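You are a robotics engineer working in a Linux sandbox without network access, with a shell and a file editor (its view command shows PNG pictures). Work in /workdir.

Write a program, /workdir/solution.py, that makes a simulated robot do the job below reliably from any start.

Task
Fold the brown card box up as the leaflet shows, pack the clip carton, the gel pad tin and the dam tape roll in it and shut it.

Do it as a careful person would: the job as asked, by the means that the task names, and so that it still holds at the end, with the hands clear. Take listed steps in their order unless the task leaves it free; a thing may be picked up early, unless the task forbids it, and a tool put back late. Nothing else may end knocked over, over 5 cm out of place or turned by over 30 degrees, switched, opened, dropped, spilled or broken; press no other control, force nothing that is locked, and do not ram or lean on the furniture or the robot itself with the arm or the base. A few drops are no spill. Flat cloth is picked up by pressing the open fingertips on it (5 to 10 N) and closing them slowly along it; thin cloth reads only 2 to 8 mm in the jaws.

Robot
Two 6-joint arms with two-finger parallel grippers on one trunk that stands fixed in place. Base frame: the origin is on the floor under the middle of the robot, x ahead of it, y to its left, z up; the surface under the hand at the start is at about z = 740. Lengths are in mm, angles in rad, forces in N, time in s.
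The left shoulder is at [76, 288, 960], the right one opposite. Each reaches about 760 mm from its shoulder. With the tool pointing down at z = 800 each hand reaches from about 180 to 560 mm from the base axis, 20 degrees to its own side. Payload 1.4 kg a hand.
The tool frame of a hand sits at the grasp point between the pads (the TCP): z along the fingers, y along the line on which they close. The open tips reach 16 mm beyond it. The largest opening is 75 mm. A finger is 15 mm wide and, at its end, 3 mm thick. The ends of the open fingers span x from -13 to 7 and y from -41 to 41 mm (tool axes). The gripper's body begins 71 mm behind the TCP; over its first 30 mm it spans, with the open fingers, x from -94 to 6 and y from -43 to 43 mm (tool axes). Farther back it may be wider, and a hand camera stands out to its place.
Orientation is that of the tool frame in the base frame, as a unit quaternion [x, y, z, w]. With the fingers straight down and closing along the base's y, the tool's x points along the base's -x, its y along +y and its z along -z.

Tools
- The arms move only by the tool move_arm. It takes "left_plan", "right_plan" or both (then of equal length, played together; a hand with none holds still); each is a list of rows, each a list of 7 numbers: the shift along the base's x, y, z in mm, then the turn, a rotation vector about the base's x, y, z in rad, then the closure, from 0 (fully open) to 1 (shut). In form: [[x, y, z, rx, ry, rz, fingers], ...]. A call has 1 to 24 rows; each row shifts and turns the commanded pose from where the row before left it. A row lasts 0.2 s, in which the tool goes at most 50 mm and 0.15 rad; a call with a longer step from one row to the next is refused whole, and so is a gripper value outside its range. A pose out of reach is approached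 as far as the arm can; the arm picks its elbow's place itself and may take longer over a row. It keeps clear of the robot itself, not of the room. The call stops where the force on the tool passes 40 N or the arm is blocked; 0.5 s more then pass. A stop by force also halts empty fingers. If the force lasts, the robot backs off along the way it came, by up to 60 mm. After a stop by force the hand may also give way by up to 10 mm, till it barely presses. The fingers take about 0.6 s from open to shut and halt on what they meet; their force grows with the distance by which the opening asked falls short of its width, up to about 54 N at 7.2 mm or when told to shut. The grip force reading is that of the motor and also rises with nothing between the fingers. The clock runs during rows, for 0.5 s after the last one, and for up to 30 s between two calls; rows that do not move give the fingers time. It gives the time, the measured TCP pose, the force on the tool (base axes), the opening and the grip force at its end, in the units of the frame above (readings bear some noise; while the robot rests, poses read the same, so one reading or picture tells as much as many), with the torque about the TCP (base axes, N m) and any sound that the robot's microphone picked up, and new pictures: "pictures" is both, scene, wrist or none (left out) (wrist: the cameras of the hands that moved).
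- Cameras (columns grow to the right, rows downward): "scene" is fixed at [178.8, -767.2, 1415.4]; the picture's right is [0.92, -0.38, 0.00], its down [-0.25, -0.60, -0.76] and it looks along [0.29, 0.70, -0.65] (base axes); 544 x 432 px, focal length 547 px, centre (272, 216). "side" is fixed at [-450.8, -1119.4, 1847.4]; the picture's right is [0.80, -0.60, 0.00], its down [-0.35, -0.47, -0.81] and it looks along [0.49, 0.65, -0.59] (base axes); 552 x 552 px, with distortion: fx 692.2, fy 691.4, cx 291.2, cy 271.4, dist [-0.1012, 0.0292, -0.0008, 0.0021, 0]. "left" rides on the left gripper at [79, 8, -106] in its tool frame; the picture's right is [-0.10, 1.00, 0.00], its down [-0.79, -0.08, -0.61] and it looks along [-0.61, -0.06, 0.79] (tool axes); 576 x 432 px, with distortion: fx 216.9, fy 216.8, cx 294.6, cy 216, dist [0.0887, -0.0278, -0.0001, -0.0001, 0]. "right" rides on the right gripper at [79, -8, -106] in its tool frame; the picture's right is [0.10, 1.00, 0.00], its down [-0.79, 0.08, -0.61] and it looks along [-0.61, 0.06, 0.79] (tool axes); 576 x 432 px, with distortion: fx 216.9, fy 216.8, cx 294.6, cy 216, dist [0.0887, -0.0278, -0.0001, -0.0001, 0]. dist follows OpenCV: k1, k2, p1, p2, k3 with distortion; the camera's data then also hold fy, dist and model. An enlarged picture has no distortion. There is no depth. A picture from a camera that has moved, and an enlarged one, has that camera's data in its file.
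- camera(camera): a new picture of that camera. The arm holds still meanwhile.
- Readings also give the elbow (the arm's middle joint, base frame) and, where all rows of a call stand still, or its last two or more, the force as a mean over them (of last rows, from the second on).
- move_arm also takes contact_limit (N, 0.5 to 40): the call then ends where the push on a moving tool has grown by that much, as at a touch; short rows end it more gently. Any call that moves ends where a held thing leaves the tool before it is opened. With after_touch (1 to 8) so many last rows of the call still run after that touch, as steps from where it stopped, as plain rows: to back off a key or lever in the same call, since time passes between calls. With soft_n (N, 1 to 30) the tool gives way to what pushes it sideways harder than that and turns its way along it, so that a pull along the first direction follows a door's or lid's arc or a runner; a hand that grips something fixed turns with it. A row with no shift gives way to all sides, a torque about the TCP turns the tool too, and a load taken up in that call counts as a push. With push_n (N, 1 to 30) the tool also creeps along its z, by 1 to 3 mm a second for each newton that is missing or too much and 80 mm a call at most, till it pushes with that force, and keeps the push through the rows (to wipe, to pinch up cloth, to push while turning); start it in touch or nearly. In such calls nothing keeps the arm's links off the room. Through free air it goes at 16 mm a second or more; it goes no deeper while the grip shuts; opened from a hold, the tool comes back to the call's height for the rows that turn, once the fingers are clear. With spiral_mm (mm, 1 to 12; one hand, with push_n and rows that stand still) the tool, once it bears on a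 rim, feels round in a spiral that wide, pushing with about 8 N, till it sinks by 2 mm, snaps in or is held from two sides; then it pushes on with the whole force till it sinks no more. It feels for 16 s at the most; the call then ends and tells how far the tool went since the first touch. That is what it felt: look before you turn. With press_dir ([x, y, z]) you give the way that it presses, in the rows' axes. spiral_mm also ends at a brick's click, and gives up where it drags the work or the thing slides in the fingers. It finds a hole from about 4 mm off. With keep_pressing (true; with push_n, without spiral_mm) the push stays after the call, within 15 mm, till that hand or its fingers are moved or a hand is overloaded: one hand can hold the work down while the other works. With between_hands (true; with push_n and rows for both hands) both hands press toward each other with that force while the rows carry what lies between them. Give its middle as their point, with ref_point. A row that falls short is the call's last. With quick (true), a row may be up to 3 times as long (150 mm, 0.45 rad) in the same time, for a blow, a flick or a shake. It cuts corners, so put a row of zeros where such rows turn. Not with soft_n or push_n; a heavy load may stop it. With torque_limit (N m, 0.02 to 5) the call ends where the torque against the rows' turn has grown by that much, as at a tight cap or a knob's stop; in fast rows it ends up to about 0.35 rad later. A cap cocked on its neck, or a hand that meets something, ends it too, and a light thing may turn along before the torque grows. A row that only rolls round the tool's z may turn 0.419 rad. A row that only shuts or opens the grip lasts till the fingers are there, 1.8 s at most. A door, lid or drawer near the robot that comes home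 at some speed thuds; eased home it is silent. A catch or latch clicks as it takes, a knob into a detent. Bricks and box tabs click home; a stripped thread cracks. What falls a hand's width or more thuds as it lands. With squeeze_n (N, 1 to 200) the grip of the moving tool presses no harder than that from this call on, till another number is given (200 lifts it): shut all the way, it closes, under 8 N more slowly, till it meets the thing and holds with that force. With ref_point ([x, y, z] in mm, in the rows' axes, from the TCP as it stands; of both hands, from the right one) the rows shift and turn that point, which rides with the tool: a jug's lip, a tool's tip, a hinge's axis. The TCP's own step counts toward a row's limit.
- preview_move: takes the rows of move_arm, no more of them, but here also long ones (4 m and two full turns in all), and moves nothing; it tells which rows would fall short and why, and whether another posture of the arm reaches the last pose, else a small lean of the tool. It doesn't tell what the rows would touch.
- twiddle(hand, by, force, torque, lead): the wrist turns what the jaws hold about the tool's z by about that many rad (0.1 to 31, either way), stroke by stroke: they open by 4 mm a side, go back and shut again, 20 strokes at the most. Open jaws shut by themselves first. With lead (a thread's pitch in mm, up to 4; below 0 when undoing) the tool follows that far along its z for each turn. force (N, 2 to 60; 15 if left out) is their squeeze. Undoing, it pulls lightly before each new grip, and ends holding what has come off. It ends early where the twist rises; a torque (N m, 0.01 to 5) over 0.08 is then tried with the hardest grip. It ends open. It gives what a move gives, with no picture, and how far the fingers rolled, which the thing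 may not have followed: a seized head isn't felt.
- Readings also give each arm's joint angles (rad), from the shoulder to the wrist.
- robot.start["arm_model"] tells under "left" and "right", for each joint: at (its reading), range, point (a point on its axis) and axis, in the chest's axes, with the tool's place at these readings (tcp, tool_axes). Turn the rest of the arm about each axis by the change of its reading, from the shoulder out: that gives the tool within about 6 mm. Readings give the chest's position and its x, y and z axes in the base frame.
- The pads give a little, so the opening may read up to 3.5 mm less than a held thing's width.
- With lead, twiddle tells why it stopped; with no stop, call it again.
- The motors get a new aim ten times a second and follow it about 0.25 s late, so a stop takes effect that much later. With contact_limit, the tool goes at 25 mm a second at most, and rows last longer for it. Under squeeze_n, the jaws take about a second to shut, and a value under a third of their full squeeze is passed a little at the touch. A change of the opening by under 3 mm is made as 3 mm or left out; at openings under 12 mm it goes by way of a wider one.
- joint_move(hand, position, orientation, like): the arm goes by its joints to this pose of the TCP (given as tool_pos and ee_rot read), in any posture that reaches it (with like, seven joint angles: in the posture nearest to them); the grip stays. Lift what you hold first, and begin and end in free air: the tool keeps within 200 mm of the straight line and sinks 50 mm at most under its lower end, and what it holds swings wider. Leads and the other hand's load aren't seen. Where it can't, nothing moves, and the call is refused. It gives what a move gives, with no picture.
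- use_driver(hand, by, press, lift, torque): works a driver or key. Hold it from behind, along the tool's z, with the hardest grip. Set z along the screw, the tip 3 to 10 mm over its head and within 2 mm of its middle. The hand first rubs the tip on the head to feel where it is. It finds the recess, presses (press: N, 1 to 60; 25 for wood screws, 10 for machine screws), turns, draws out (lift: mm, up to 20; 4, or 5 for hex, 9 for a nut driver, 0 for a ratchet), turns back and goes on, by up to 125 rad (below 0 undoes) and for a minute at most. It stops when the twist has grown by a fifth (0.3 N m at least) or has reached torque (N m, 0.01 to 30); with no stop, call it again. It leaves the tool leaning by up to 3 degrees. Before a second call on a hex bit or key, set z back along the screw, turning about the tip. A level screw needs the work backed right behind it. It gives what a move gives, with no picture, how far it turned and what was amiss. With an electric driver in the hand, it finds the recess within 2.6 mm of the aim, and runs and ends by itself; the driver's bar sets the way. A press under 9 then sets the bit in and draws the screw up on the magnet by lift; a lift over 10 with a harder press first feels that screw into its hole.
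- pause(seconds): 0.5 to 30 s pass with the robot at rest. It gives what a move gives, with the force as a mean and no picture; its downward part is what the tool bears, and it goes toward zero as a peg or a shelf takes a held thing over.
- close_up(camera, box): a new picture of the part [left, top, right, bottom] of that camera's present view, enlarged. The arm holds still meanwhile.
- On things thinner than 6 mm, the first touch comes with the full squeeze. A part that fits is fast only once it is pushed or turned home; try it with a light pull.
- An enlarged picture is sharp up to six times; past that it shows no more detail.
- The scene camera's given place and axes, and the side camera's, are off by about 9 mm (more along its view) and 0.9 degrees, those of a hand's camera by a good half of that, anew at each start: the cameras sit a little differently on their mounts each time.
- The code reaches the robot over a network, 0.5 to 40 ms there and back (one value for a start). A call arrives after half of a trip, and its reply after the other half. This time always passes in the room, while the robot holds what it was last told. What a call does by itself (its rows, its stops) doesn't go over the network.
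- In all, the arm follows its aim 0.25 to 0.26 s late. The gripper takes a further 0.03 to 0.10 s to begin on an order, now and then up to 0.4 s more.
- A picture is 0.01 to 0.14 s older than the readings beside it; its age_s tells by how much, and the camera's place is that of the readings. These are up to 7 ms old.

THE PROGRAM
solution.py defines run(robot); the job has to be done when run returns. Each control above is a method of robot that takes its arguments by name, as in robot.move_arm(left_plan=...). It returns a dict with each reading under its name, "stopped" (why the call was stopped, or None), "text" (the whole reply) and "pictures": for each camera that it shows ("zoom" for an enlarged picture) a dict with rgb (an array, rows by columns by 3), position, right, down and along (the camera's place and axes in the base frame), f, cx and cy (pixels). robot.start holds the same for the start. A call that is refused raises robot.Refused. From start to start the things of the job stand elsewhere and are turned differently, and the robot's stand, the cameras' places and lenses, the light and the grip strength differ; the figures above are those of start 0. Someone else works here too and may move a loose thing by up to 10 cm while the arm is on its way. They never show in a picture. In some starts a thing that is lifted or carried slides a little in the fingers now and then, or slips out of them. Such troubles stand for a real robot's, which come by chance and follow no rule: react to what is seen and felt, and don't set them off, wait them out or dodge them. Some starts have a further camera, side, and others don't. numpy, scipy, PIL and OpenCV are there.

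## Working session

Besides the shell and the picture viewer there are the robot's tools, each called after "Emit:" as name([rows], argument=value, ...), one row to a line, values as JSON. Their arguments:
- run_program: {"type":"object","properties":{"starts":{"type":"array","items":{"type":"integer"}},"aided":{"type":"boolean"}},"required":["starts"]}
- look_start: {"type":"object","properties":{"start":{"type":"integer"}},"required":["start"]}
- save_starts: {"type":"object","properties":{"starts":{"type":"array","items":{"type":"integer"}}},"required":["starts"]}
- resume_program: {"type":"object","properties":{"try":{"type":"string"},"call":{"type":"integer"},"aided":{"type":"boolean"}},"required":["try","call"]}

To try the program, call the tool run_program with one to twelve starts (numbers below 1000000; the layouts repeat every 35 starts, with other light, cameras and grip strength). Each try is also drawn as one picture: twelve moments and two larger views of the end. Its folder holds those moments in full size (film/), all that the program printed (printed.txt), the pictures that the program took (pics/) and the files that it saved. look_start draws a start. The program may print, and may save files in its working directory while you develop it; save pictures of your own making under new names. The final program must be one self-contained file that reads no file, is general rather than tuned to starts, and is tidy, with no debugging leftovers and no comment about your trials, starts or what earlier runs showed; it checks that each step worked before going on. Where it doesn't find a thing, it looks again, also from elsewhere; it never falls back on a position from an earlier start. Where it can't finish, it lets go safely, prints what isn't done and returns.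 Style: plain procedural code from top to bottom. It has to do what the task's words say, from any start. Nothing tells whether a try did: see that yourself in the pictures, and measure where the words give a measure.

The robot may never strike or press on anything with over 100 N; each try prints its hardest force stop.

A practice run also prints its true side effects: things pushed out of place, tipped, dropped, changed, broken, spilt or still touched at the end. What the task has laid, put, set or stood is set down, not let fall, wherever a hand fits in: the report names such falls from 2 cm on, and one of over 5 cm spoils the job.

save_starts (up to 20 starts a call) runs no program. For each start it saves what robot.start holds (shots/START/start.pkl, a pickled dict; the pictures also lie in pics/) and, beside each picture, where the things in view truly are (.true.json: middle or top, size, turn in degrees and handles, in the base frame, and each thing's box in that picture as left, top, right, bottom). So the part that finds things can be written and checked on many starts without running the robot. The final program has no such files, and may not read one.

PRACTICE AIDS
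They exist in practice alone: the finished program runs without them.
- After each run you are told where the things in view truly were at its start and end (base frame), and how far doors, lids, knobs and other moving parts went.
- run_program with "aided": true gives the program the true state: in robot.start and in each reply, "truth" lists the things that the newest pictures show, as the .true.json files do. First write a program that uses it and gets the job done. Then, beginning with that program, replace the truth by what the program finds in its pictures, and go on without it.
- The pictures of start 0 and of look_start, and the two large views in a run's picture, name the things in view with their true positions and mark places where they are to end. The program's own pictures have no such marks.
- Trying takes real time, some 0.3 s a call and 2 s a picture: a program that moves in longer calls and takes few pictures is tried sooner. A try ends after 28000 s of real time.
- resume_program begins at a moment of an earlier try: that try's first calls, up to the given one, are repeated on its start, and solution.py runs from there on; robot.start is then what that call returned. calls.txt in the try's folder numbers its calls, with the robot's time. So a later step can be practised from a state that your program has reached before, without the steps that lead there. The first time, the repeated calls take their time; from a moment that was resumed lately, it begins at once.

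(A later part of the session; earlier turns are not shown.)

```bash
cd /workdir; cat q5.py
```

```text
# ---------------------------------------------------------------- moving the box about

MIDDLE = vec(0, 56, 0)  # of the flat blank


def on_the_way(place, part):
    """The box so far along its way to a place (x, y, turn)."""
    box = S['box']
    first, last = box['p'] + box['R'] @ MIDDLE, vec(*place[:2], TABLE + 1.5) + about(UP, place[2]) @ MIDDLE
    R = about(UP, part * wrap(place[2] - heading(box['R'][:, 0]))) @ box['R']
    return dict(box, p=first + (last - first) * part - R @ MIDDLE, R=R)


def lies_at(place, reach, turn):
    return np.linalg.norm(S['box']['p'][:2] - place[:2]) < reach and abs(wrap(heading(S['box']['R'][:, 0]) - place[2])) < turn


def slide_blank(place):
    """Draw the flat blank towards a place with a fingertip of each hand, as far as one hold allows."""
    def spot(point, part):
        box = on_the_way(place, part)
        return box['p'] + box['R'] @ point + 3 * UP

    points = [vec(u, v, 0) for v in (-140, -95, -40, 10, 50, 95, 150, 210) for u in (-60, 0, 60)] + [vec(u, v, 0) for u in (-112, 112) for v in (-40, 40)]
    for share in (1, 0.7, 0.5, 0.3):
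        holds = {h: [] for h in HANDS}
        for h in HANDS:
            turns = [tool(b * SIDE[h], out, across * SIDE[h]) for b, out, across in ((0, -20, 25), (-50, -10, 20), (-60, 5, 15), (-40, -25, 35))]
            for point in points:
                path = [spot(point, part) for part in np.linspace(0, share, 4)]
                if min(p[0] for p in path) > S['edge'] + 15:
                    score, R = max(((min(ease(h, p - R @ TIP, R) for p in path), R) for R in turns), key=lambda pair: pair[0])
                    holds[h].append((score, point, R, np.array([balls(p - R @ TIP, R) for p in path])))
        pairs = [(min(a[0], b[0], gap_between(a[3], b[3]).min() / 50, np.linalg.norm(a[1] - b[1]) / 200,
                      (a[3][:, 0, 1] - b[3][:, 0, 1]).min() / 60), a, b) for a in holds['left'] for b in holds['right']]
        score, *chosen = max(pairs, key=lambda pair: pair[0], default=(0,))
        if score > 0.5:
            break
    else:
        raise Trouble('the blank lies out of the reach of both hands')
    point = {h: hold[1] for h, hold in zip(HANDS, chosen)}
    travel({h: way(spot(point[h], 0) + 10 * UP, hold[2], 1, at=TIP) for h, hold in zip(HANDS, chosen)})
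    move({h: [way(spot(point[h], 0)), way(force=-10 * UP)] for h in HANDS}, speed=40)
    pull = {h: 5 * unit(spot(point[h], share) - spot(point[h], 0.9 * share)) - 10 * UP for h in HANDS}
    move({h: [way(spot(point[h], part), force=pull[h]) for part in np.linspace(0, share, 9)[1:]] for h in HANDS}, speed=80)
    for _ in range(3):
        miss = {h: (spot(point[h], share) - place_of(h)) * [1, 1, 0] for h in HANDS}
        if max(map(np.linalg.norm, miss.values())) < 4:
            break
        move({h: way(force=S['arm'][h]['force'] + np.clip(0.3 * miss[h], -3, 3)) for h in HANDS})
    a, b = (place_of(h) for h in HANDS)
    R = about(UP, heading(a - b) - heading(point['left'] - point['right']))
    S['box'] = dict(flat_box(*((a + b - R @ (point['left'] + point['right'])) / 2)[:2], heading(R[:, 0])), angles=S['box']['angles'])
    move({h: [way(force=np.zeros(3)), way(tip + 80 * UP)] for h, tip in zip(HANDS, (a, b))})


def shift_by_side(place):
    """Take the box by a side wall and slide it towards a place, as far as one hold allows."""
    box = S['box']
    edges = (outline_points(box) - box['p']) @ box['R']
    holds = [(vec(u, v, 30), tool(bulge, 0, lean)) for u, name in ((-87, 'left side'), (87, 'right side')) if angle(name) > 70
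             for v in (-25, 0, 25) for bulge in (90, -90) for lean in range(-45, 46, 15)]
    holds = [(point, R) for point, R in holds if clearance(point, R, 34, edges[np.abs(edges[:, 0] - point[0]) > 9]) > 6]
    for share in (1, 0.7, 0.5, 0.3):
        boxes = [on_the_way(place, part) for part in np.linspace(0, share, 7)]
        checks = [(b['p'], b['R']) for b in boxes] + [(b['p'] + 110 * UP, b['R']) for b in (boxes[0], boxes[-1])]
        options = [(min(-3 * R[2, 2] - 1.5, *(ease(h, t + T @ point, T @ R) for t, T in checks)) - abs(point[1]) / 1000, h, point, R)
                   for h in HANDS for point, R in holds]
        score, hand, point, R = max(options, key=lambda option: option[0], default=[0] * 4)
        if score > 0.5:
            break
    else:
        raise Trouble('the box is out of reach')
    (p, turn), *poses = [(b['p'] + b['R'] @ point, b['R'] @ R) for b in boxes]
    travel({OTHER[hand]: parked(OTHER[hand]), hand: [way(p - 60 * turn[:, 2], turn, closure(34), at=np.zeros(3)), way(p)]})
    grip_card(hand)
    move({hand: [way(*pose, force=-2.5 * UP) for pose in poses]}, speed=100, turn=0.5)
    S['box'] = boxes[-1]
    let_go(hand, 26)


def grip_card(hand, least=0.8):
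    move({hand: way(grip=1)}, hold=4, squeeze_n=200)
    if not least < S['reply'][hand + '_width'] < least + 8:
        raise Trouble(f'the {hand} hand missed the card')


def on_front(box):
    """Where the right hand holds the front wall. It leans less than a tilted tray."""
    return pose_on(box, 'base', vec(24, -65.5, 35), np.eye(3))[0], box['R'] @ about([-1, 0, 0], 0.6 * box['angles'][0]) @ tool(0, -42)


def hold_front(place):
    """The right hand takes the tray by its front wall, sets it level, slides it to a place and holds it down there."""
    box = S['box']
    if 'right' not in S['busy']:
        p, R = on_front(box)
        travel({'right': way(p - 45 * R[:, 2], R, closure(44), at=np.zeros(3))})
        settle('right', within=2)
        move({'right': way(p)}, speed=60)
        grip_card('right', 5)
        S['busy'].add('right')
    level = [changed(box, base=tilt) for tilt in np.linspace(angle('base'), 0, 5)[1:]] * int(angle('base') > 3)
    S['box'] = changed(on_the_way(place, 1), base=0)
    move({'right': [way(*on_front(b)) for b in level] + [way(force=-3 * UP), way(*on_front(S['box'])), way(force=-12 * UP)]}, speed=80, turn=0.5)


def shift_by_front(place):
    hold_front(place)
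    let_go('right')


# ---------------------------------------------------------------- moves about a crease

def work_at(name):
    """Take a panel's crease as the origin of `local`. Gives the hand on that panel's side, then the other."""
    _, point, axis, _ = PANELS[name]
    along = S['box']['R'] @ [*axis, 0]
    out = np.cross(UP, along)
    along = along * np.sign(along[0])
    S['origin'], S['axes'] = S['box']['p'] + S['box']['R'] @ [*point, 0], np.column_stack([out, along, UP])
    return ('left', 'right') if out[1] > 0 else ('right', 'left')


def local(p=None, R=None, grip=None, force=None, at=None, seconds=0):
    """A way point in the crease's axes: out along the flat panel, along the crease away from the robot, and up."""
    axes = S['axes']
    mirror = vec(1, np.sign(np.linalg.det(axes)), 1)
    return way(None if p is None else S['origin'] + axes @ p, None if R is None else axes @ R * mirror, grip,
               None if force is None else axes @ force, None if at is None else at * mirror, seconds)


def local_place(hand):
    return (place_of(hand, S['arm'][hand]['at']) - S['origin']) @ S['axes']


def polar(radius, degrees, along=0):
    return vec(radius * np.cos(np.radians(degrees)), along, radius * np.sin(np.radians(degrees)))


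def pad_corner(R, opening):
    """In the tool's axes, the lowest point of the pad's end on the finger that lies inside the crease."""
    return vec(6 * np.clip(-R[2, 0] / 0.1, -1, 1), -np.sign(R[0, 1]) * opening / 2, 16)


def hold_down(hand, place, opening):
    """Press the card onto the table with both fingertips."""
    travel({hand: local(place + 12 * UP, tool(0, -40), closure(opening), at=TIP)})
    move({hand: [local(place + 4 * UP), local(force=-18 * UP)]}, speed=40)


def let_set():
    """Keep a crease bent for a while, so that it springs back less."""
    S['reply'] = S['robot'].pause(seconds=7)


# ---------------------------------------------------------------- folding

def pry_up(name):
    """Raise a flat side wall's edge: one fingertip bears just inside the crease, the other nips the edge and rolls over it."""
    hand = work_at(name)[0]
    R, opening, spot = tool(90, 4, -18), 62.5, vec(-7.5, 25, 1.5)
    travel({hand: local(spot + 7.5 * UP, R, closure(opening), at=pad_corner(R, opening))})
    settle(hand)
    move({hand: [local(spot), local(force=-20 * UP)]}, speed=30)
    move({hand: local(grip=1)}, hold=6, squeeze_n=12)
    move({hand: local(spot, tool(90, -38, -18), at=pad_corner(R, S['reply'][hand + '_width']))}, turn=0.4, hold=12)
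    move({hand: local(spot, tool(90, -22, -18))}, turn=0.4)
    move({hand: local(spot, grip=closure(70), at=pad_corner(R, 70), force=-3 * UP, seconds=0.8)}, squeeze_n=200)
    S['box'] = changed(S['box'], **{name: 17})
    lift_off(hand)


def push_over(name):
    """Get a fingertip under a raised side wall and bend it far over, while the other hand holds the base down."""
    def pushing(degrees, force):
        radius = 49.5 * np.interp(degrees, [30, 110], [0.77, 0.68])
        return local(polar(radius, degrees - 7, 25), tool(90, np.interp(degrees, [50, 160], [50, 15])), force=polar(force, degrees + 90))

    (hand, holder), top, force = work_at(name), 150, 2.5
    travel({hand: local([61.5, 25, 8], tool(90, 50), 1, at=TIP)})
    hold_down(holder, vec(-112, 25, 0), 20)
    move({hand: [pushing(a, np.interp(a, [20, 60], [0, force])) for a in (17, 32, 47, 62)]}, speed=40)
    for aim in (80, 100, 120, 136, top, top, top):
        move({hand: pushing(aim, force + 0.3)}, speed=40)
        short = aim - 7 - heading(local_place(hand)[::2])
        force = np.clip(force + 0.15 * short, 1, 10)
        if aim == top and abs(short) < 3:
            break
    let_set()
    move({hand: [pushing(a, 0) for a in np.linspace(top, 80, 5)] + [local([60, 25, 90])]}, speed=60)
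    S['box'] = changed(S['box'], **{name: 83})
    lift_off(holder)


def fold_ear(name):
    """Take an ear by its faces from above and turn it well past the right angle, while the other hand holds the blank down."""
    s, end = np.sign(PANELS[name][3][0])
    hand, holder = work_at('back wall' if end > 0 else 'front wall')
    box, side, point, now, top, options = S['box'], PANELS[name][0], vec(126 * s, 114 * end, 0), angle(name), 154, []

    def turned(degrees, R):
        return pose_on(changed(box, **{name: degrees, side: max(angle(side), 88)}), name, point, R)

    for face in (1, -1):
        for lean in (0, -12, 12, -24, 24):
            for first in (0, 8, 16):
                R = about(UP, lean) @ frame([-s, 0, 0], [0, 0, face])
                poses = [turned(degrees, R) for degrees in np.linspace(now + first, top, 10)]
                score = min(ease(hand, p + lift * UP, turn) for p, turn in poses for lift in (0, 70))
                options.append((score - first / 100 - abs(lean) / 100, R, first, poses))
    _, R, first, ((_, turn), *poses) = max(options, key=lambda option: option[0])
    p = pose_on(changed(box, **{name: now + first}), name, point, R)[0]
    hold_down(holder, vec(-215, 25, 0), 60)
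    travel({hand: [way(p + 50 * UP, turn, closure(44), at=np.zeros(3)), way(p)]})
    settle(hand)
    grip_card(hand)
    move({hand: [way(*pose) for pose in poses]}, turn=0.6, hold=3)
    let_set()
    move({hand: [way(*turned(degrees, R)) for degrees in np.linspace(top, 94, 5)[1:]]}, turn=0.6)
    S['box'] = changed(box, **{name: 90})
    let_go(hand, 24, 50)
    lift_off(holder)


def fork(x, z, lean, opening, inward, down):
    """The way point of a hand astride the front wall, by its inner fingertip."""
    R = tool(90, lean)
    return local([x, 0, z], R, closure(opening), vec(-inward, 0, -down), vec(0, -np.sign(R[0, 1]) * opening / 2, 16))


def press_along(hand, forks, gain):
    """Take a hand through some forks, adding to their inward and downward forces as it falls short."""
    extra = np.zeros(2)
    for x, z, lean, opening, *push in forks:
        move({hand: fork(x, z, lean, opening, *(push + extra))}, speed=30, slipping=2)
        extra = np.clip(extra + np.multiply(gain, local_place(hand)[::2] - [x, z]), -5, 4)


def roll_front(name):
    """Raise the front wall and roll the inner wall over the ears, while the other hand holds the box by a side wall.

    The inner finger draws along the inner wall as it presses, so that the wall's top bends first. It then eases the front wall
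    off the free side, which the top can so press upright by its ear. A wall that is bent over already is raised by the outer
    finger. At last the jaws close on both walls, which takes the tabs to their slots."""
    def on_side(degrees, box=S['box']):
        return pose_on(changed(box, left_side=degrees), 'left side', vec(-112.5, 24, 0), about([0, -1, 0], 90) @ tool(-90, 0, 30))

    hand, holder = work_at('front wall')
    side, bent = min(angle('left side'), 82), angle('wall top') + angle('inner wall') > 60
    p, R = on_side(side)
    travel({hand: fork(25, 80, 55, 56, 0, 0) if bent else fork(116, 6, 50, 0, 0, 0),
            holder: [way(p - 75 * R[:, 2], R, closure(36), at=np.zeros(3)), way(p)]})
    settle(holder)
    grip_card(holder)
    if bent:
        path = [fork(3, 65, 55, 56, 1.5, -1), fork(-10, 66, 48, 48, 2.5, -1), fork(-18, 64, 42, 43, 3, -0.5), fork(-30, 59.5, 33, 36, 4, 0)]
    else:
        move({holder: way(*on_side(side, changed(dict(S['box'], p=S['box']['p'] + 14 * UP), base=6)), force=UP)}, speed=60)
        move({hand: fork(94, 6, 50, 0, 0, 0)}, speed=60)
        path = [fork(83, 28, 50, 0, 1, -1), fork(66, 46, 50, 0, 1, -1), fork(40, 56, 50, 0, 1.5, -1), fork(19, 56, 50, 0, 2, 0), fork(0, 55, 48, 0, 3.5, 0)]
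    move({holder: [way(p, R), way(force=-14 * UP)]}, speed=40)
    move({hand: path[:-1]}, speed=40)
    move({holder: way(*on_side(90.5))})
    move({hand: path[-1]}, speed=30)
    S['origin'] = S['origin'] + np.clip((place_of(hand, path[-1]['at']) - path[-1]['p']) @ S['axes'][:, 0] - 2, -6, 4) * S['axes'][:, 0]
    if bent:
        forks = [(-27, 48, 20, 32, 3, 3), (-24, 38, 8, 29, 2, 4)]
    else:
        press_along(hand, [(-5, 71, 45, 18, 3.5, 0.3), (-12, 70, 43, 24, 4.5, 3), (-19, 65, 35, 31, 3.5, 3.5), (-25, 59, 27, 35, 2.5, 4)], (0.3, 0.3))
        x = local_place(hand)[0]
        forks = [(x + 9, 55, 22, 12 - x, -1, 3.5), (x + 8, 48, 14, 12 - x, -1, 3.5), (x + 7, 39, 5, 8 - x, -0.5, 3.5)]
    press_along(hand, forks + [(-22, 28, 0, 29, 1, 3.5), (-21, 17, 0, 25, 2, 3.5), (-19, 13, 0, 21, 2.5, 3)], (0, 0.3))
    move({hand: fork(-7, 13, 0, 8, 2, 2) | dict(grip=1)}, hold=8, slipping=2)
    S['box'] = changed(S['box'], front_wall=90, wall_top=78, inner_wall=101, left_side=90, right_side=90, left_front_ear=90, right_front_ear=90)
    let_go(hand, 30, 90)
    let_go(holder, 30, 80)


def press_tabs(name):
    """Press on the rolled wall's top until its tabs have clicked into the base."""
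    hand = work_at('front wall')[0]
    travel({hand: local([-3.5, 0, 56], tool(160), 1, at=TIP)})
    settle(hand)
    move({hand: local([-3.5, 0, 50])}, speed=20)
    for force in (8, 15, 22, 26):
        move({hand: way(force=-force * UP)}, hold=4)
        if S['clicks'] >= 2 and force > 20:
            S['locked'], S['box'] = True, changed(S['box'], front_wall=90, wall_top=90, inner_wall=90)
            break
    lift_off(hand)


def raise_back(name):
    """Bend the back wall square to the base: the lid is held flat while the tray is rocked up onto the wall."""
    def pushing(degrees, force, radius=146):
        return local(polar(radius, 164 - degrees), tool(90, np.interp(degrees, [0, 90], [-58, -34])), 1, polar(-force, 170 - degrees), TIP)

    holder, hand = work_at(name)
    travel({holder: local([64, 0, 12], tool(180, 40), closure(20), at=TIP), hand: pushing(0, 0, 156)})
    move({holder: [local([64, 0, 4]), local(force=-18 * UP)]}, speed=40)
    move({hand: [pushing(0, 0), pushing(0, 4)]}, speed=30)
    move({hand: [pushing(degrees, 5) for degrees in np.linspace(5, 92, 13)]}, speed=60)
    let_set()
    move({hand: [pushing(degrees, 3) for degrees in np.linspace(85, 48, 6)] + [pushing(46, 0, 180)]}, speed=60)
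    S['box'] = changed(S['box'], base=38, back_wall=38)
    lift_off(holder)


def take_from_end(p, R, opening):
    """The left hand takes a part of the raised lid by its faces."""
    travel({'left': way(p - 45 * R[:, 2], R, closure(opening), at=np.zeros(3))})
    settle('left', within=2)
    move({'left': way(p)}, speed=60)
    grip_card('left')


def fold_wing(name):
    """Take a wing from the lid's end and turn it well past the right angle, while the tray is held."""
    box, s, top = S['box'], np.sign(PANELS[name][3][0][0]), 153
    point, R = vec(116 * s, 220, 0), about(UP, -10 * s) @ frame([0, -1, 0], [0, 0, -s])
    wall, lid, now = angle('back wall'), angle('lid'), angle(name)
    first = max(now, 25) if s < 0 else now

    def turned(degrees):
        part = np.clip((degrees - first) / 90, 0, 1)
        return pose_on(changed(box, back_wall=wall + 12 * part, lid=lid + 8 * part, **{name: degrees}), name, point, R)

    take_from_end(turned(now)[0], turned(first)[1], 56)
    move({'left': [way(*turned(degrees)) for degrees in np.linspace(first, top, 12)]}, turn=0.6)
    let_set()
    S['box'] = changed(box, **{name: 90})
    move({'left': [way(*turned(degrees)) for degrees in np.linspace(top, 94, 5)[1:]] + [way(*pose_on(S['box'], name, point, R))]}, turn=0.6)
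    let_go('left', 30)


def fold_flap(name):
    """Take the flap and turn it over while the lid is lowered onto the table, which bears the strain."""
    box, top = S['box'], 112
    point, R = vec(0, 278, 0), about(UP, 30) @ frame([0, -1, 0], [0, 0, -1])
    wall, lid, now = angle('back wall'), angle('lid'), angle(name)

    def turned(part, flap):
        return pose_on(changed(box, base=wall * part, lid=lid + (15 - lid) * part, lid_flap=flap), name, point, R)

    take_from_end(*turned(0, now), 50)
    move({'left': [way(*turned(part, now + (top - now) * part)) for part in np.linspace(0, 1, 10)[1:]]}, speed=80, turn=0.5)
    let_set()
    move({'left': [way(*turned(part, top * (0.6 + 0.4 * part))) for part in np.linspace(1, 0, 7)[1:]]}, speed=80, turn=0.5)
    S['box'] = changed(box, lid_flap=0.6 * top)
    let_go('left', 30)


def behind_lid(wall, lid, force=None):
    """The way point of a hand with one fingertip on the lid and the other behind the back wall."""
    tip = polar(49.3, wall) + polar(58, wall + lid) + polar(2, wall + lid - 90)
    across = tip - polar(36, wall) - polar(2.5, wall - 90)
    R, opening = tool(90, min(66, 180 - heading(across[::2]))), np.linalg.norm(across) * (wall > 60)
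    return local(tip + [0, 66, 0], R, closure(opening), force, vec(0, np.sign(R[2, 1]) * opening / 2, 16))


def before_flap(lid, flap, off=0):
    return polar(49.3, 90) + polar(127.9, 90 + lid) + polar(24, 90 + lid + flap) + polar(2 + off, lid + flap, 54)


def shut_lid(name):
    """One hand bends the back wall and the lid over, while the other holds the box down and then tucks the flap in."""
    (behind, ahead), flap, force = work_at('back wall'), angle('lid flap'), 2.5
    travel({ahead: local([-100, 87, 58], tool(90, -50), 1, at=TIP), behind: dict(behind_lid(50, 0), p=local([170, 66, 55])['p'])})
    settle(ahead, behind)
    move({ahead: [local([-100, 87, 49]), local(force=-9 * UP)]}, speed=30)
    move({behind: [behind_lid(wall, lid, polar(push, wall + lid + 90)) for wall, lid, push in ((38, 0, 0), (55, 0, 0.3), (72, 2, 0.8), (90, 6, 1.5))]}, speed=60)
    for lid in (20, 34, 48, 59, 59, 59):
        aim = behind_lid(90, lid, polar(force, 190 + lid))
        move({behind: aim}, speed=40)
        short = (aim['p'] - place_of(behind, aim['at'])) @ S['axes'] @ polar(1, 180 + lid)
        if lid == 59 and abs(short) < 1.5:
            break
        force = np.clip(force + 0.25 * short, 1, 7)
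    move({behind: local(force=force * vec(-0.3, 0, -1))})
    move({ahead: [local(force=np.zeros(3)), local([-106, 87, 58]), local([-175, 87, 75]), local(before_flap(60, flap, 30), tool(90, -58)),
                  local(before_flap(60, flap, 8))]}, speed=80)
    pushes = [(degrees, (degrees - flap) / 12) for degrees in np.linspace(flap, 112, 4)]
    move({ahead: [local(before_flap(60, degrees), force=vec(push, 0, 0)) for degrees, push in pushes],
          behind: [local(force=vec(-0.7 * push - 0.3 * force, 0, -force)) for _, push in pushes]}, speed=30, hold=3)
    move({ahead: [local(before_flap(lid, 108)) for lid in (68, 76)], behind: [behind_lid(90, lid) for lid in (68, 76)]}, speed=20, hold=3)
    move({ahead: [local(force=np.zeros(3)), local([-170, 54, 75]), local([-150, 0, 115])], behind: local(force=vec(-1.5, 0, -4))}, speed=60)
    move({ahead: [local([-129, 0, 100], tool(90, -20)), local([-129, 0, 66])]})
    move({ahead: local([-129, 0, 50], force=-6 * UP), behind: behind_lid(90, 89, vec(-1, 0, -2))}, speed=20)
    let_set()
    S['box'] = changed(S['box'], back_wall=90, lid=89, lid_flap=90, left_lid_wing=90, right_lid_wing=90)
    move({behind: [local(force=np.zeros(3)), local([-30, 66, 110])]})
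    lift_off(ahead)
```

```bash
cd /workdir; cat q6.py q8.py
```

```text
# ---------------------------------------------------------------- carrying the things

SIZES = {'clip carton': (70, 45, 21), 'gel pad tin': (51, 51, 19), 'dam tape roll': (54, 54, 18)}
PACKED = {'clip carton': (46, 2), 'gel pad tin': (-8, 26), 'dam tape roll': (-45, -20)}  # places on the box's base
SQUEEZE = 14
GRASP = 20  # the TCP's height over a held thing's underside


def is_round(name):
    return SIZES[name][0] == SIZES[name][1]


def thing_points(name, spot):
    """Points round the lower and the upper rim of a thing at a spot (x, y, z of its underside, turn)."""
    length, width, height = SIZES[name]
    ring = np.array([polar(1, degrees)[::2] for degrees in range(0, 360, 15)])
    if not is_round(name):
        ring /= np.abs(ring).max(1, keepdims=True)
    ring = ring * [length / 2, width / 2]
    return np.vstack([np.c_[ring, np.full(len(ring), z)] for z in (0, height)]) @ about(UP, spot[3]).T + spot[:3]


def obstacles(name):
    """Points on the raised parts of the box and on the other things."""
    points = outline_points(S['box'])
    return np.vstack([points[points[:, 2] > TABLE + 8]] + [thing_points(n, spot) for n, spot in S['things'].items() if n != name])


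def holds_at(hand, name, spot, lean, opening, points):
    """The turns of the hand that can hold a thing at a spot, each with a mark for its reach and its room. A spot's turn may be left open."""
    p, options = spot[:3] + GRASP * UP, []
    for turn in np.arange(-180, 180, 15) if is_round(name) or np.isnan(spot[3]) else spot[3] + vec(0, 180):
        R = about(UP, turn) @ tool(0, *lean)
        reach = min(ease(hand, p + lift * UP, R) for lift in (0, 75))
        if reach > 0.2:
            options.append((min(reach, clearance(p, R, opening, points) / 6), turn, R))
    return options


def route(hand, name, first, last):
    """Way points for a held thing between two poses of the TCP, as low over the table as the box and the other things allow."""
    points, options = obstacles(name), []
    far = points[:, 0].max() + 70
    for corners in ([], [(far, first[0][1]), (far, last[0][1])]):
        corners = np.array([first[0][:2], *corners, last[0][:2]])
        lengths = np.r_[0, np.cumsum(np.linalg.norm(np.diff(corners, axis=0), axis=1) + 1e-6)]
        parts, poses = np.linspace(0, 1, int(lengths[-1] / 30) + 6), []
        for part, (_, turned) in zip(parts, between(hand, *[(p + R @ TIP, R) for p, R in (first, last)], parts)):
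            R = about(UP, heading(turned[:, 1]) - heading(first[1][:, 1])) @ first[1]
            p = vec(*(np.interp(part * lengths[-1], lengths, corners[:, i]) for i in (0, 1)), TABLE + GRASP + 18)
            under = points[np.linalg.norm(points[:, :2] - p[:2], axis=1) < SIZES[name][0] / 2 + 25, 2]
            p[2] = max(p[2], under.max(initial=0) + GRASP + 14)
            while clearance(p, R, SIZES[name][1], points) < 12:
                p[2] += 8
            poses.append((p, R))
        heights = [p[2] for p, _ in poses]
        poses = [(vec(*p[:2], max(heights[max(i - 1, 0):i + 2])), R) for i, (p, R) in enumerate(poses)]
        if all(ease(hand, *pose) > 0.1 for pose in poses):
            options.append((max(heights) + lengths[-1] / 20, [way(*pose) for pose in poses]))
    return min(options, key=lambda option: option[0], default=(0, None))[1]


def plan_carry(name, goal):
    """The hand that suits best, and its axes at the start and at the goal. None where there is no way."""
    spot, points, options = S['things'][name], obstacles(name), []
    for lean in [(out, across) for across in (0, -8, 8, -16, 16) for out in (0, 15, -15, 30, -30, -42)]:
        for hand in HANDS:
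            firsts = holds_at(hand, name, spot, lean, SIZES[name][1] + 16, points)
            lasts = holds_at(hand, name, goal, lean, SIZES[name][1] + 5, points) if firsts else []
            options += [(min(a[0], b[0]) - abs(lean[0]) / 100 - abs(lean[1]) / 30 - abs(wrap(a[1] - b[1])) / 600, hand, a[2], b[2]) for a in firsts for b in lasts]
        if options and max(option[0] for option in options) > 0.75:
            break
    for score, hand, first, last in sorted(options, key=lambda option: -option[0])[:40:2]:
        if score > -0.6 and route(hand, name, (spot[:3] + GRASP * UP, first), (goal[:3] + GRASP * UP, last)):
            return hand, first, last


def carry(name, goal):
    """Pick a thing up and set it down at a spot."""
    width = SIZES[name][1]
    for _ in range(4):
        spot, plan = S['things'][name], plan_carry(name, goal)
        if plan is None:
            raise Trouble(f'no hand can carry the {name}')
        hand, first, last = plan
        travel({OTHER[hand]: parked(OTHER[hand]), hand: way(spot[:3] + (GRASP + 75) * UP, first, 0, at=np.zeros(3))}, hold=3)
        match, S['things'][name] = spot_thing(name, in_base(hand_view(hand, S['robot'].camera(camera=hand)['pictures'][hand])))
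        if match < 0.5:
            S['things'][name] = spot
            raise Trouble(f'the {name} is not where it was')
        twist = 0 if is_round(name) else wrap(2 * (S['things'][name][3] - spot[3])) / 2
        if np.linalg.norm(S['things'][name][:2] - spot[:2]) < 12 and abs(twist) < 8:
            break
    else:
        raise Trouble(f'the {name} does not stay in its place')
    p, end, first = S['things'][name][:3] + GRASP * UP, goal[:3] + GRASP * UP, about(UP, twist) @ first
    path = route(hand, name, (p, first), (end, last))
    if path is None:
        raise Trouble(f'there is no way for the {name}')
    move({hand: way(p + 30 * UP, first, closure(min(width + 18, 75)))})
    settle(hand, within=1.5)
    move({hand: way(p)}, speed=60)
    move({hand: way(grip=1)}, hold=6, squeeze_n=SQUEEZE)
    if not width - 8 < S['reply'][hand + '_width'] < width + 3:
        raise Trouble(f'the hand missed the {name}')
    try:
        move({hand: path + [way(end + 28 * UP, last)]}, speed=120)
        settle(hand)
    except Trouble:
        if S['reply'][hand + '_width'] > width - 8:
            travel({hand: way(p, first, at=np.zeros(3))}, speed=100)
        raise
    move({hand: [way(end), way(force=-1.5 * UP)]}, speed=40)
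    S['things'][name] = vec(*goal[:3], heading(last[:, 1]) - 90)
    move({hand: [way(force=np.zeros(3)), way(grip=closure(width + 6), seconds=0.8), way(seconds=0.6), way(end + 70 * UP)]}, speed=80, squeeze_n=200)


def in_the_way(spot, place):
    """Whether a thing at this spot would be where the box is worked on, or where it passes on its way to a place."""
    swept = np.vstack([outline_points(on_the_way(place, part))[::3] for part in np.linspace(0, 1, 12)])
    return -385 < spot[1] < 330 or np.linalg.norm(swept[:, :2] - spot[:2], axis=1).min() < 65


def set_aside(name, place):
    """Carry a thing to the nearest free spot beside the working room."""
    here = S['things'][name]
    spots = [vec(x, y, TABLE, np.nan) for x in np.arange(max(S['edge'] + 60, 300), 580, 35) for y in (-410, -450, -490, 350, 400, 450, 490)]
    spots = [spot for spot in spots if not in_the_way(spot, place)
             and all(np.linalg.norm(spot[:2] - other[:2]) > 100 for n, other in S['things'].items() if n != name)]
    for spot in sorted(spots, key=lambda spot: np.linalg.norm(spot[:2] - here[:2]) + abs(spot[0] - 420))[:8]:
        if plan_carry(name, spot):
            return carry(name, spot)
    raise Trouble(f'there is no free spot for the {name}')


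def packed_spot(name):
    box = S['box']
    return vec(*(box['p'] + box['R'] @ [*PACKED[name], 1.5]), heading(box['R'][:, 1]))


def is_packed(name, spare):
    """Whether a thing lies in the box, clear of where the wings and the flap go in, give or take `spare`."""
    points = (thing_points(name, S['things'][name]) - S['box']['p']) @ S['box']['R']
    return np.abs(points[:, 0]).max() < 80 + spare and -57 - spare < points[:, 1].min() and points[:, 1].max() < 66 + spare


# ---------------------------------------------------------------- the job

def safely(step, *arguments):
    """Do a step, and draw back if it goes wrong. Tells whether it ran to its end."""
    try:
        step(*arguments)
    except (Trouble, S['robot'].Refused) as trouble:
        print(f'Drawing back: {trouble}')
        back_off()
        return False
    return True


def attempt(step, *arguments):
    """Try a step, then look at the box."""
    safely(step, *arguments)
    if not safely(observe, step, arguments[0]):
        observe(step, arguments[0])


def clear_table(place):
    find_things(*SIZES)
    for name in SIZES:
        for _ in range(5):
            if not in_the_way(S['things'][name], place):
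                break
            safely(set_aside, name, place)
            S['cams'] = look_from(POSTS[0])
            find_things(*SIZES)
        else:
            raise Trouble(f'the {name} is in the way')
    observe(set_aside, None)


def bring_box(place, reach=18, turn=6):
    """Get the box to lie level at a place (x, y, turn)."""
    for _ in range(7):
        if lies_at(place, reach, turn) and angle('base') < 8:
            return
        if angle('back wall') > 20:
            attempt(shift_by_front, place)
        else:
            attempt(shift_by_side if max(angle('left side'), angle('right side')) > 70 else slide_blank, place)
    raise Trouble('the box could not be brought to its working place')


def fold(step, name, least, place):
    """Repeat a step, with the box at its place, until the panel is seen to stand at the least angle."""
    for _ in range(4):
        if angle(name) >= least:
            return
        if step is fold_wing:
            attempt(hold_front, place)
        else:
            bring_box(place)
        if step is not fold_wing or S['busy']:
            attempt(step, name)
    if angle(name) < least:
        raise Trouble(f'the {name} is not folded')


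def place_for(work):
    """Where the box is to lie (x, y, turn) for a part of the work: in easy reach, and far enough from the table's edge."""
    x, y, turn, room = {'sides': (320, 0, -90, 0), 'ears': (358, 0, 0, 0), 'walls': (365, 0, 0, 95), 'left wing': (440, -150, 5, 0),
                        'right wing': (400, -120, 20, 0), 'lid': (375, -30, 0, 60)}[work]
    return vec(max(x, S['edge'] + room) if room else x, y, turn)


def make_room():
    calibrate()
    clear_table(place_for('sides'))
    bring_box(place_for('sides'), 12, 5)
    recheck_calibration()


def fold_sides():
    for name in ('left side', 'right side'):
        fold(pry_up, name, 11, place_for('sides'))
        fold(push_over, name, 76, place_for('sides'))


def fold_ears():
    for name in ('left back ear', 'right back ear', 'left front ear', 'right front ear'):
        fold(fold_ear, name, 83, place_for('ears'))


def fold_front():
    for _ in range(3):
        fold(roll_front, 'front wall', 80, place_for('walls'))
        bring_box(place_for('walls'))
        attempt(press_tabs, 'wall top')
        if S['locked']:
            return
    if angle('front wall') < 80:
        raise Trouble('the front wall does not stay up')
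    print('The front wall stands, but its tabs were not heard to click.')


def fold_lid():
    fold(raise_back, 'back wall', 25, place_for('walls'))
    fold(fold_wing, 'left lid wing', 82, place_for('left wing'))
    fold(fold_wing, 'right lid wing', 82, place_for('right wing'))
    attempt(shift_by_front, place_for('lid'))
    fold(fold_flap, 'lid flap', 55, place_for('lid'))


def pack():
    """Carry one thing after the other into the box, until all are seen to lie in it."""
    tries = dict.fromkeys(SIZES, 0)
    while True:
        bring_box(place_for('lid'))
        for name in SIZES:
            find_things(name)
            if not is_packed(name, 6 * max(tries[name] - 1, 0)):
                break
        else:
            return
        if tries[name] == 5:
            raise Trouble(f'the {name} is not packed')
        tries[name] += 1
        attempt(carry, name, packed_spot(name))


def shut():
    fold(shut_lid, 'lid', 86, place_for('lid'))


JOB = [('making room for the box', make_room), ('folding the sides up', fold_sides), ('folding the ears in', fold_ears),
       ('rolling the front wall', fold_front), ('folding the back wall, the wings and the flap', fold_lid), ('packing', pack), ('shutting the lid', shut)]


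def run(robot):
    begin(robot)
    for i, (_, part) in enumerate(JOB):
        try:
            part()
        except (Trouble, robot.Refused) as trouble:
            print(f'Giving up, as {trouble}. Not done:', ', '.join(words for words, _ in JOB[i:]))
            back_off()
            break
    else:
        print('The box is folded, packed and shut.')
    safely(travel, {h: parked(h) for h in HANDS})


# ---------------------------------------------------------------- seeing the things

def thing_mask(name, rgb):
    """1 where a picture has the thing's colour: the carton is yellow, or pale where it glares, the tin blue, the tape black."""
    smooth = cv2.GaussianBlur(rgb.astype(np.float32), (0, 0), 0.6)
    (red, green, blue), top = np.moveaxis(smooth, 2, 0), smooth.max(2)
    if name == 'clip carton':
        yellow = np.uint8(np.minimum(red, green) - blue - 1.2 * np.abs(red - green) > 0.17 * (top + 15))
        gain = smooth / np.median(smooth[top > np.percentile(top, 40)], 0)
        glare = (green > 235) | (gain[..., 1] > 1.1) & (gain[..., 0] - gain[..., 2] > 0.12) & (green > 0.83 * red)
        return np.float32(cv2.morphologyEx(yellow | glare & cv2.dilate(yellow, np.ones((61, 61))), cv2.MORPH_CLOSE, np.ones((3, 3))))
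    if name == 'gel pad tin':
        return np.float32(blue - red > 0.28 * (top + 15))
    return np.float32((top < 0.5 * np.percentile(top, 70)) & (np.abs(brownness(rgb)) < 0.25))


def search_thing(name, cam, mask):
    """The best match (up to 1) for a thing on the table in one picture, and its spot."""
    (length, width, height), step, half = SIZES[name], 2, 26
    image, seen = top_view(cam, mask, TABLE + height * (1 if name == 'dam tape roll' else 0.5), step)
    image, best = np.pad(image * seen, half), (-1, None)
    x, y = np.meshgrid(*[np.arange(-half, half + 1) * step] * 2, indexing='ij')
    for turn in [0] if is_round(name) else range(0, 180, 15):
        u, v = about(UP, -turn)[:2, :2] @ [x.ravel(), y.ravel()]
        beyond = (np.hypot(u, v) - width / 2 if is_round(name) else np.maximum(np.abs(u) - length / 2, np.abs(v) - width / 2)).reshape(x.shape)
        parts = [(beyond < -2, 1), ((beyond > 5) & (beyond < 14), -1)]
        if name == 'dam tape roll':
            parts = [((beyond < -2) & (beyond > -11), 1), ((beyond > 4) & (beyond < 14), -0.8), ((beyond < -13) & (beyond > -18), -0.6)]
        score = cv2.matchTemplate(image, np.float32(sum(weight * part / part.sum() for part, weight in parts)), cv2.TM_CCORR)
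        score[:int(S['edge'] / step)], score[350:], score[:, :65], score[:, -65:] = -1, -1, -1, -1
        i, j = np.unravel_index(score.argmax(), score.shape)
        best = max(best, (score[i, j], vec(i * step, j * step - 700, TABLE, turn)), key=lambda option: option[0])
    return best


def fit_thing(name, cam, mask, spot):
    """Shift and turn a thing until its outline in the picture holds as much of its colour as can be. Gives that share, and its spot."""
    def outline(spot):
        hull = cv2.convexHull(np.int32((project(cam, thing_points(name, spot)) - low) * 64 - 8))
        return cv2.fillConvexPoly(np.zeros(patch.shape, np.uint8), hull, 1, shift=4)

    pixels = project(cam, thing_points(name, spot))
    low, high = (np.int32(np.clip(corner, 0, cam['size'])) for corner in (pixels.min(0) - 30, pixels.max(0) + 30))
    patch = cv2.resize(mask[low[1]:high[1], low[0]:high[0]], None, fx=4, fy=4)
    for size in (4, 4, 2, 2, 1, 1, 0.5):
        for step in [[1, 0, 0, 0], [0, 1, 0, 0]] + [[0, 0, 0, 2]] * (not is_round(name)):
            spot = max((spot + np.multiply(step, size * k) for k in (0, -1, 1)), key=lambda spot: ((patch - 0.5) * outline(spot)).sum())
    return (patch * outline(spot)).sum() / max(outline(spot).sum(), 1) * in_picture(cam, pixels, 0).mean(), spot


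def spot_thing(name, cam):
    """How surely (up to 1) a picture shows a thing, and its spot. A view from above counts for more than one from the side."""
    mask = thing_mask(name, cam['rgb'])
    match, spot = search_thing(name, cam, mask)
    if match < 0.3:
        return 0, spot
    spot[2] += 3 * within(PANELS['base'][3], *((spot[:3] - S['box']['p']) @ S['box']['R'])[:2])
    share, spot = fit_thing(name, cam, mask, spot)
    return min(match + 0.15, share + (0.15 if name == 'dam tape roll' else 0)) - 0.3 * (1 - unit(cam['position'] - spot[:3])[2]), spot


def find_things(*names):
    """Find things in the latest pictures. For those that don't show well, look again from one post after the other."""
    best = dict.fromkeys(names, (0, None))
    for post in (None, *POSTS):
        if post:
            S['cams'] = look_from(post)
        for name in names:
            if best[name][0] < SURE:
                best[name] = max(best[name], *(spot_thing(name, cam) for cam in S['cams']), key=lambda option: option[0])
        if all(match >= SURE for match, _ in best.values()):
            break
    for name, (match, spot) in best.items():
        if match < 0.5:
            raise Trouble(f'the {name} is not to be seen')
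        S['things'][name] = spot


SURE = 0.72
```

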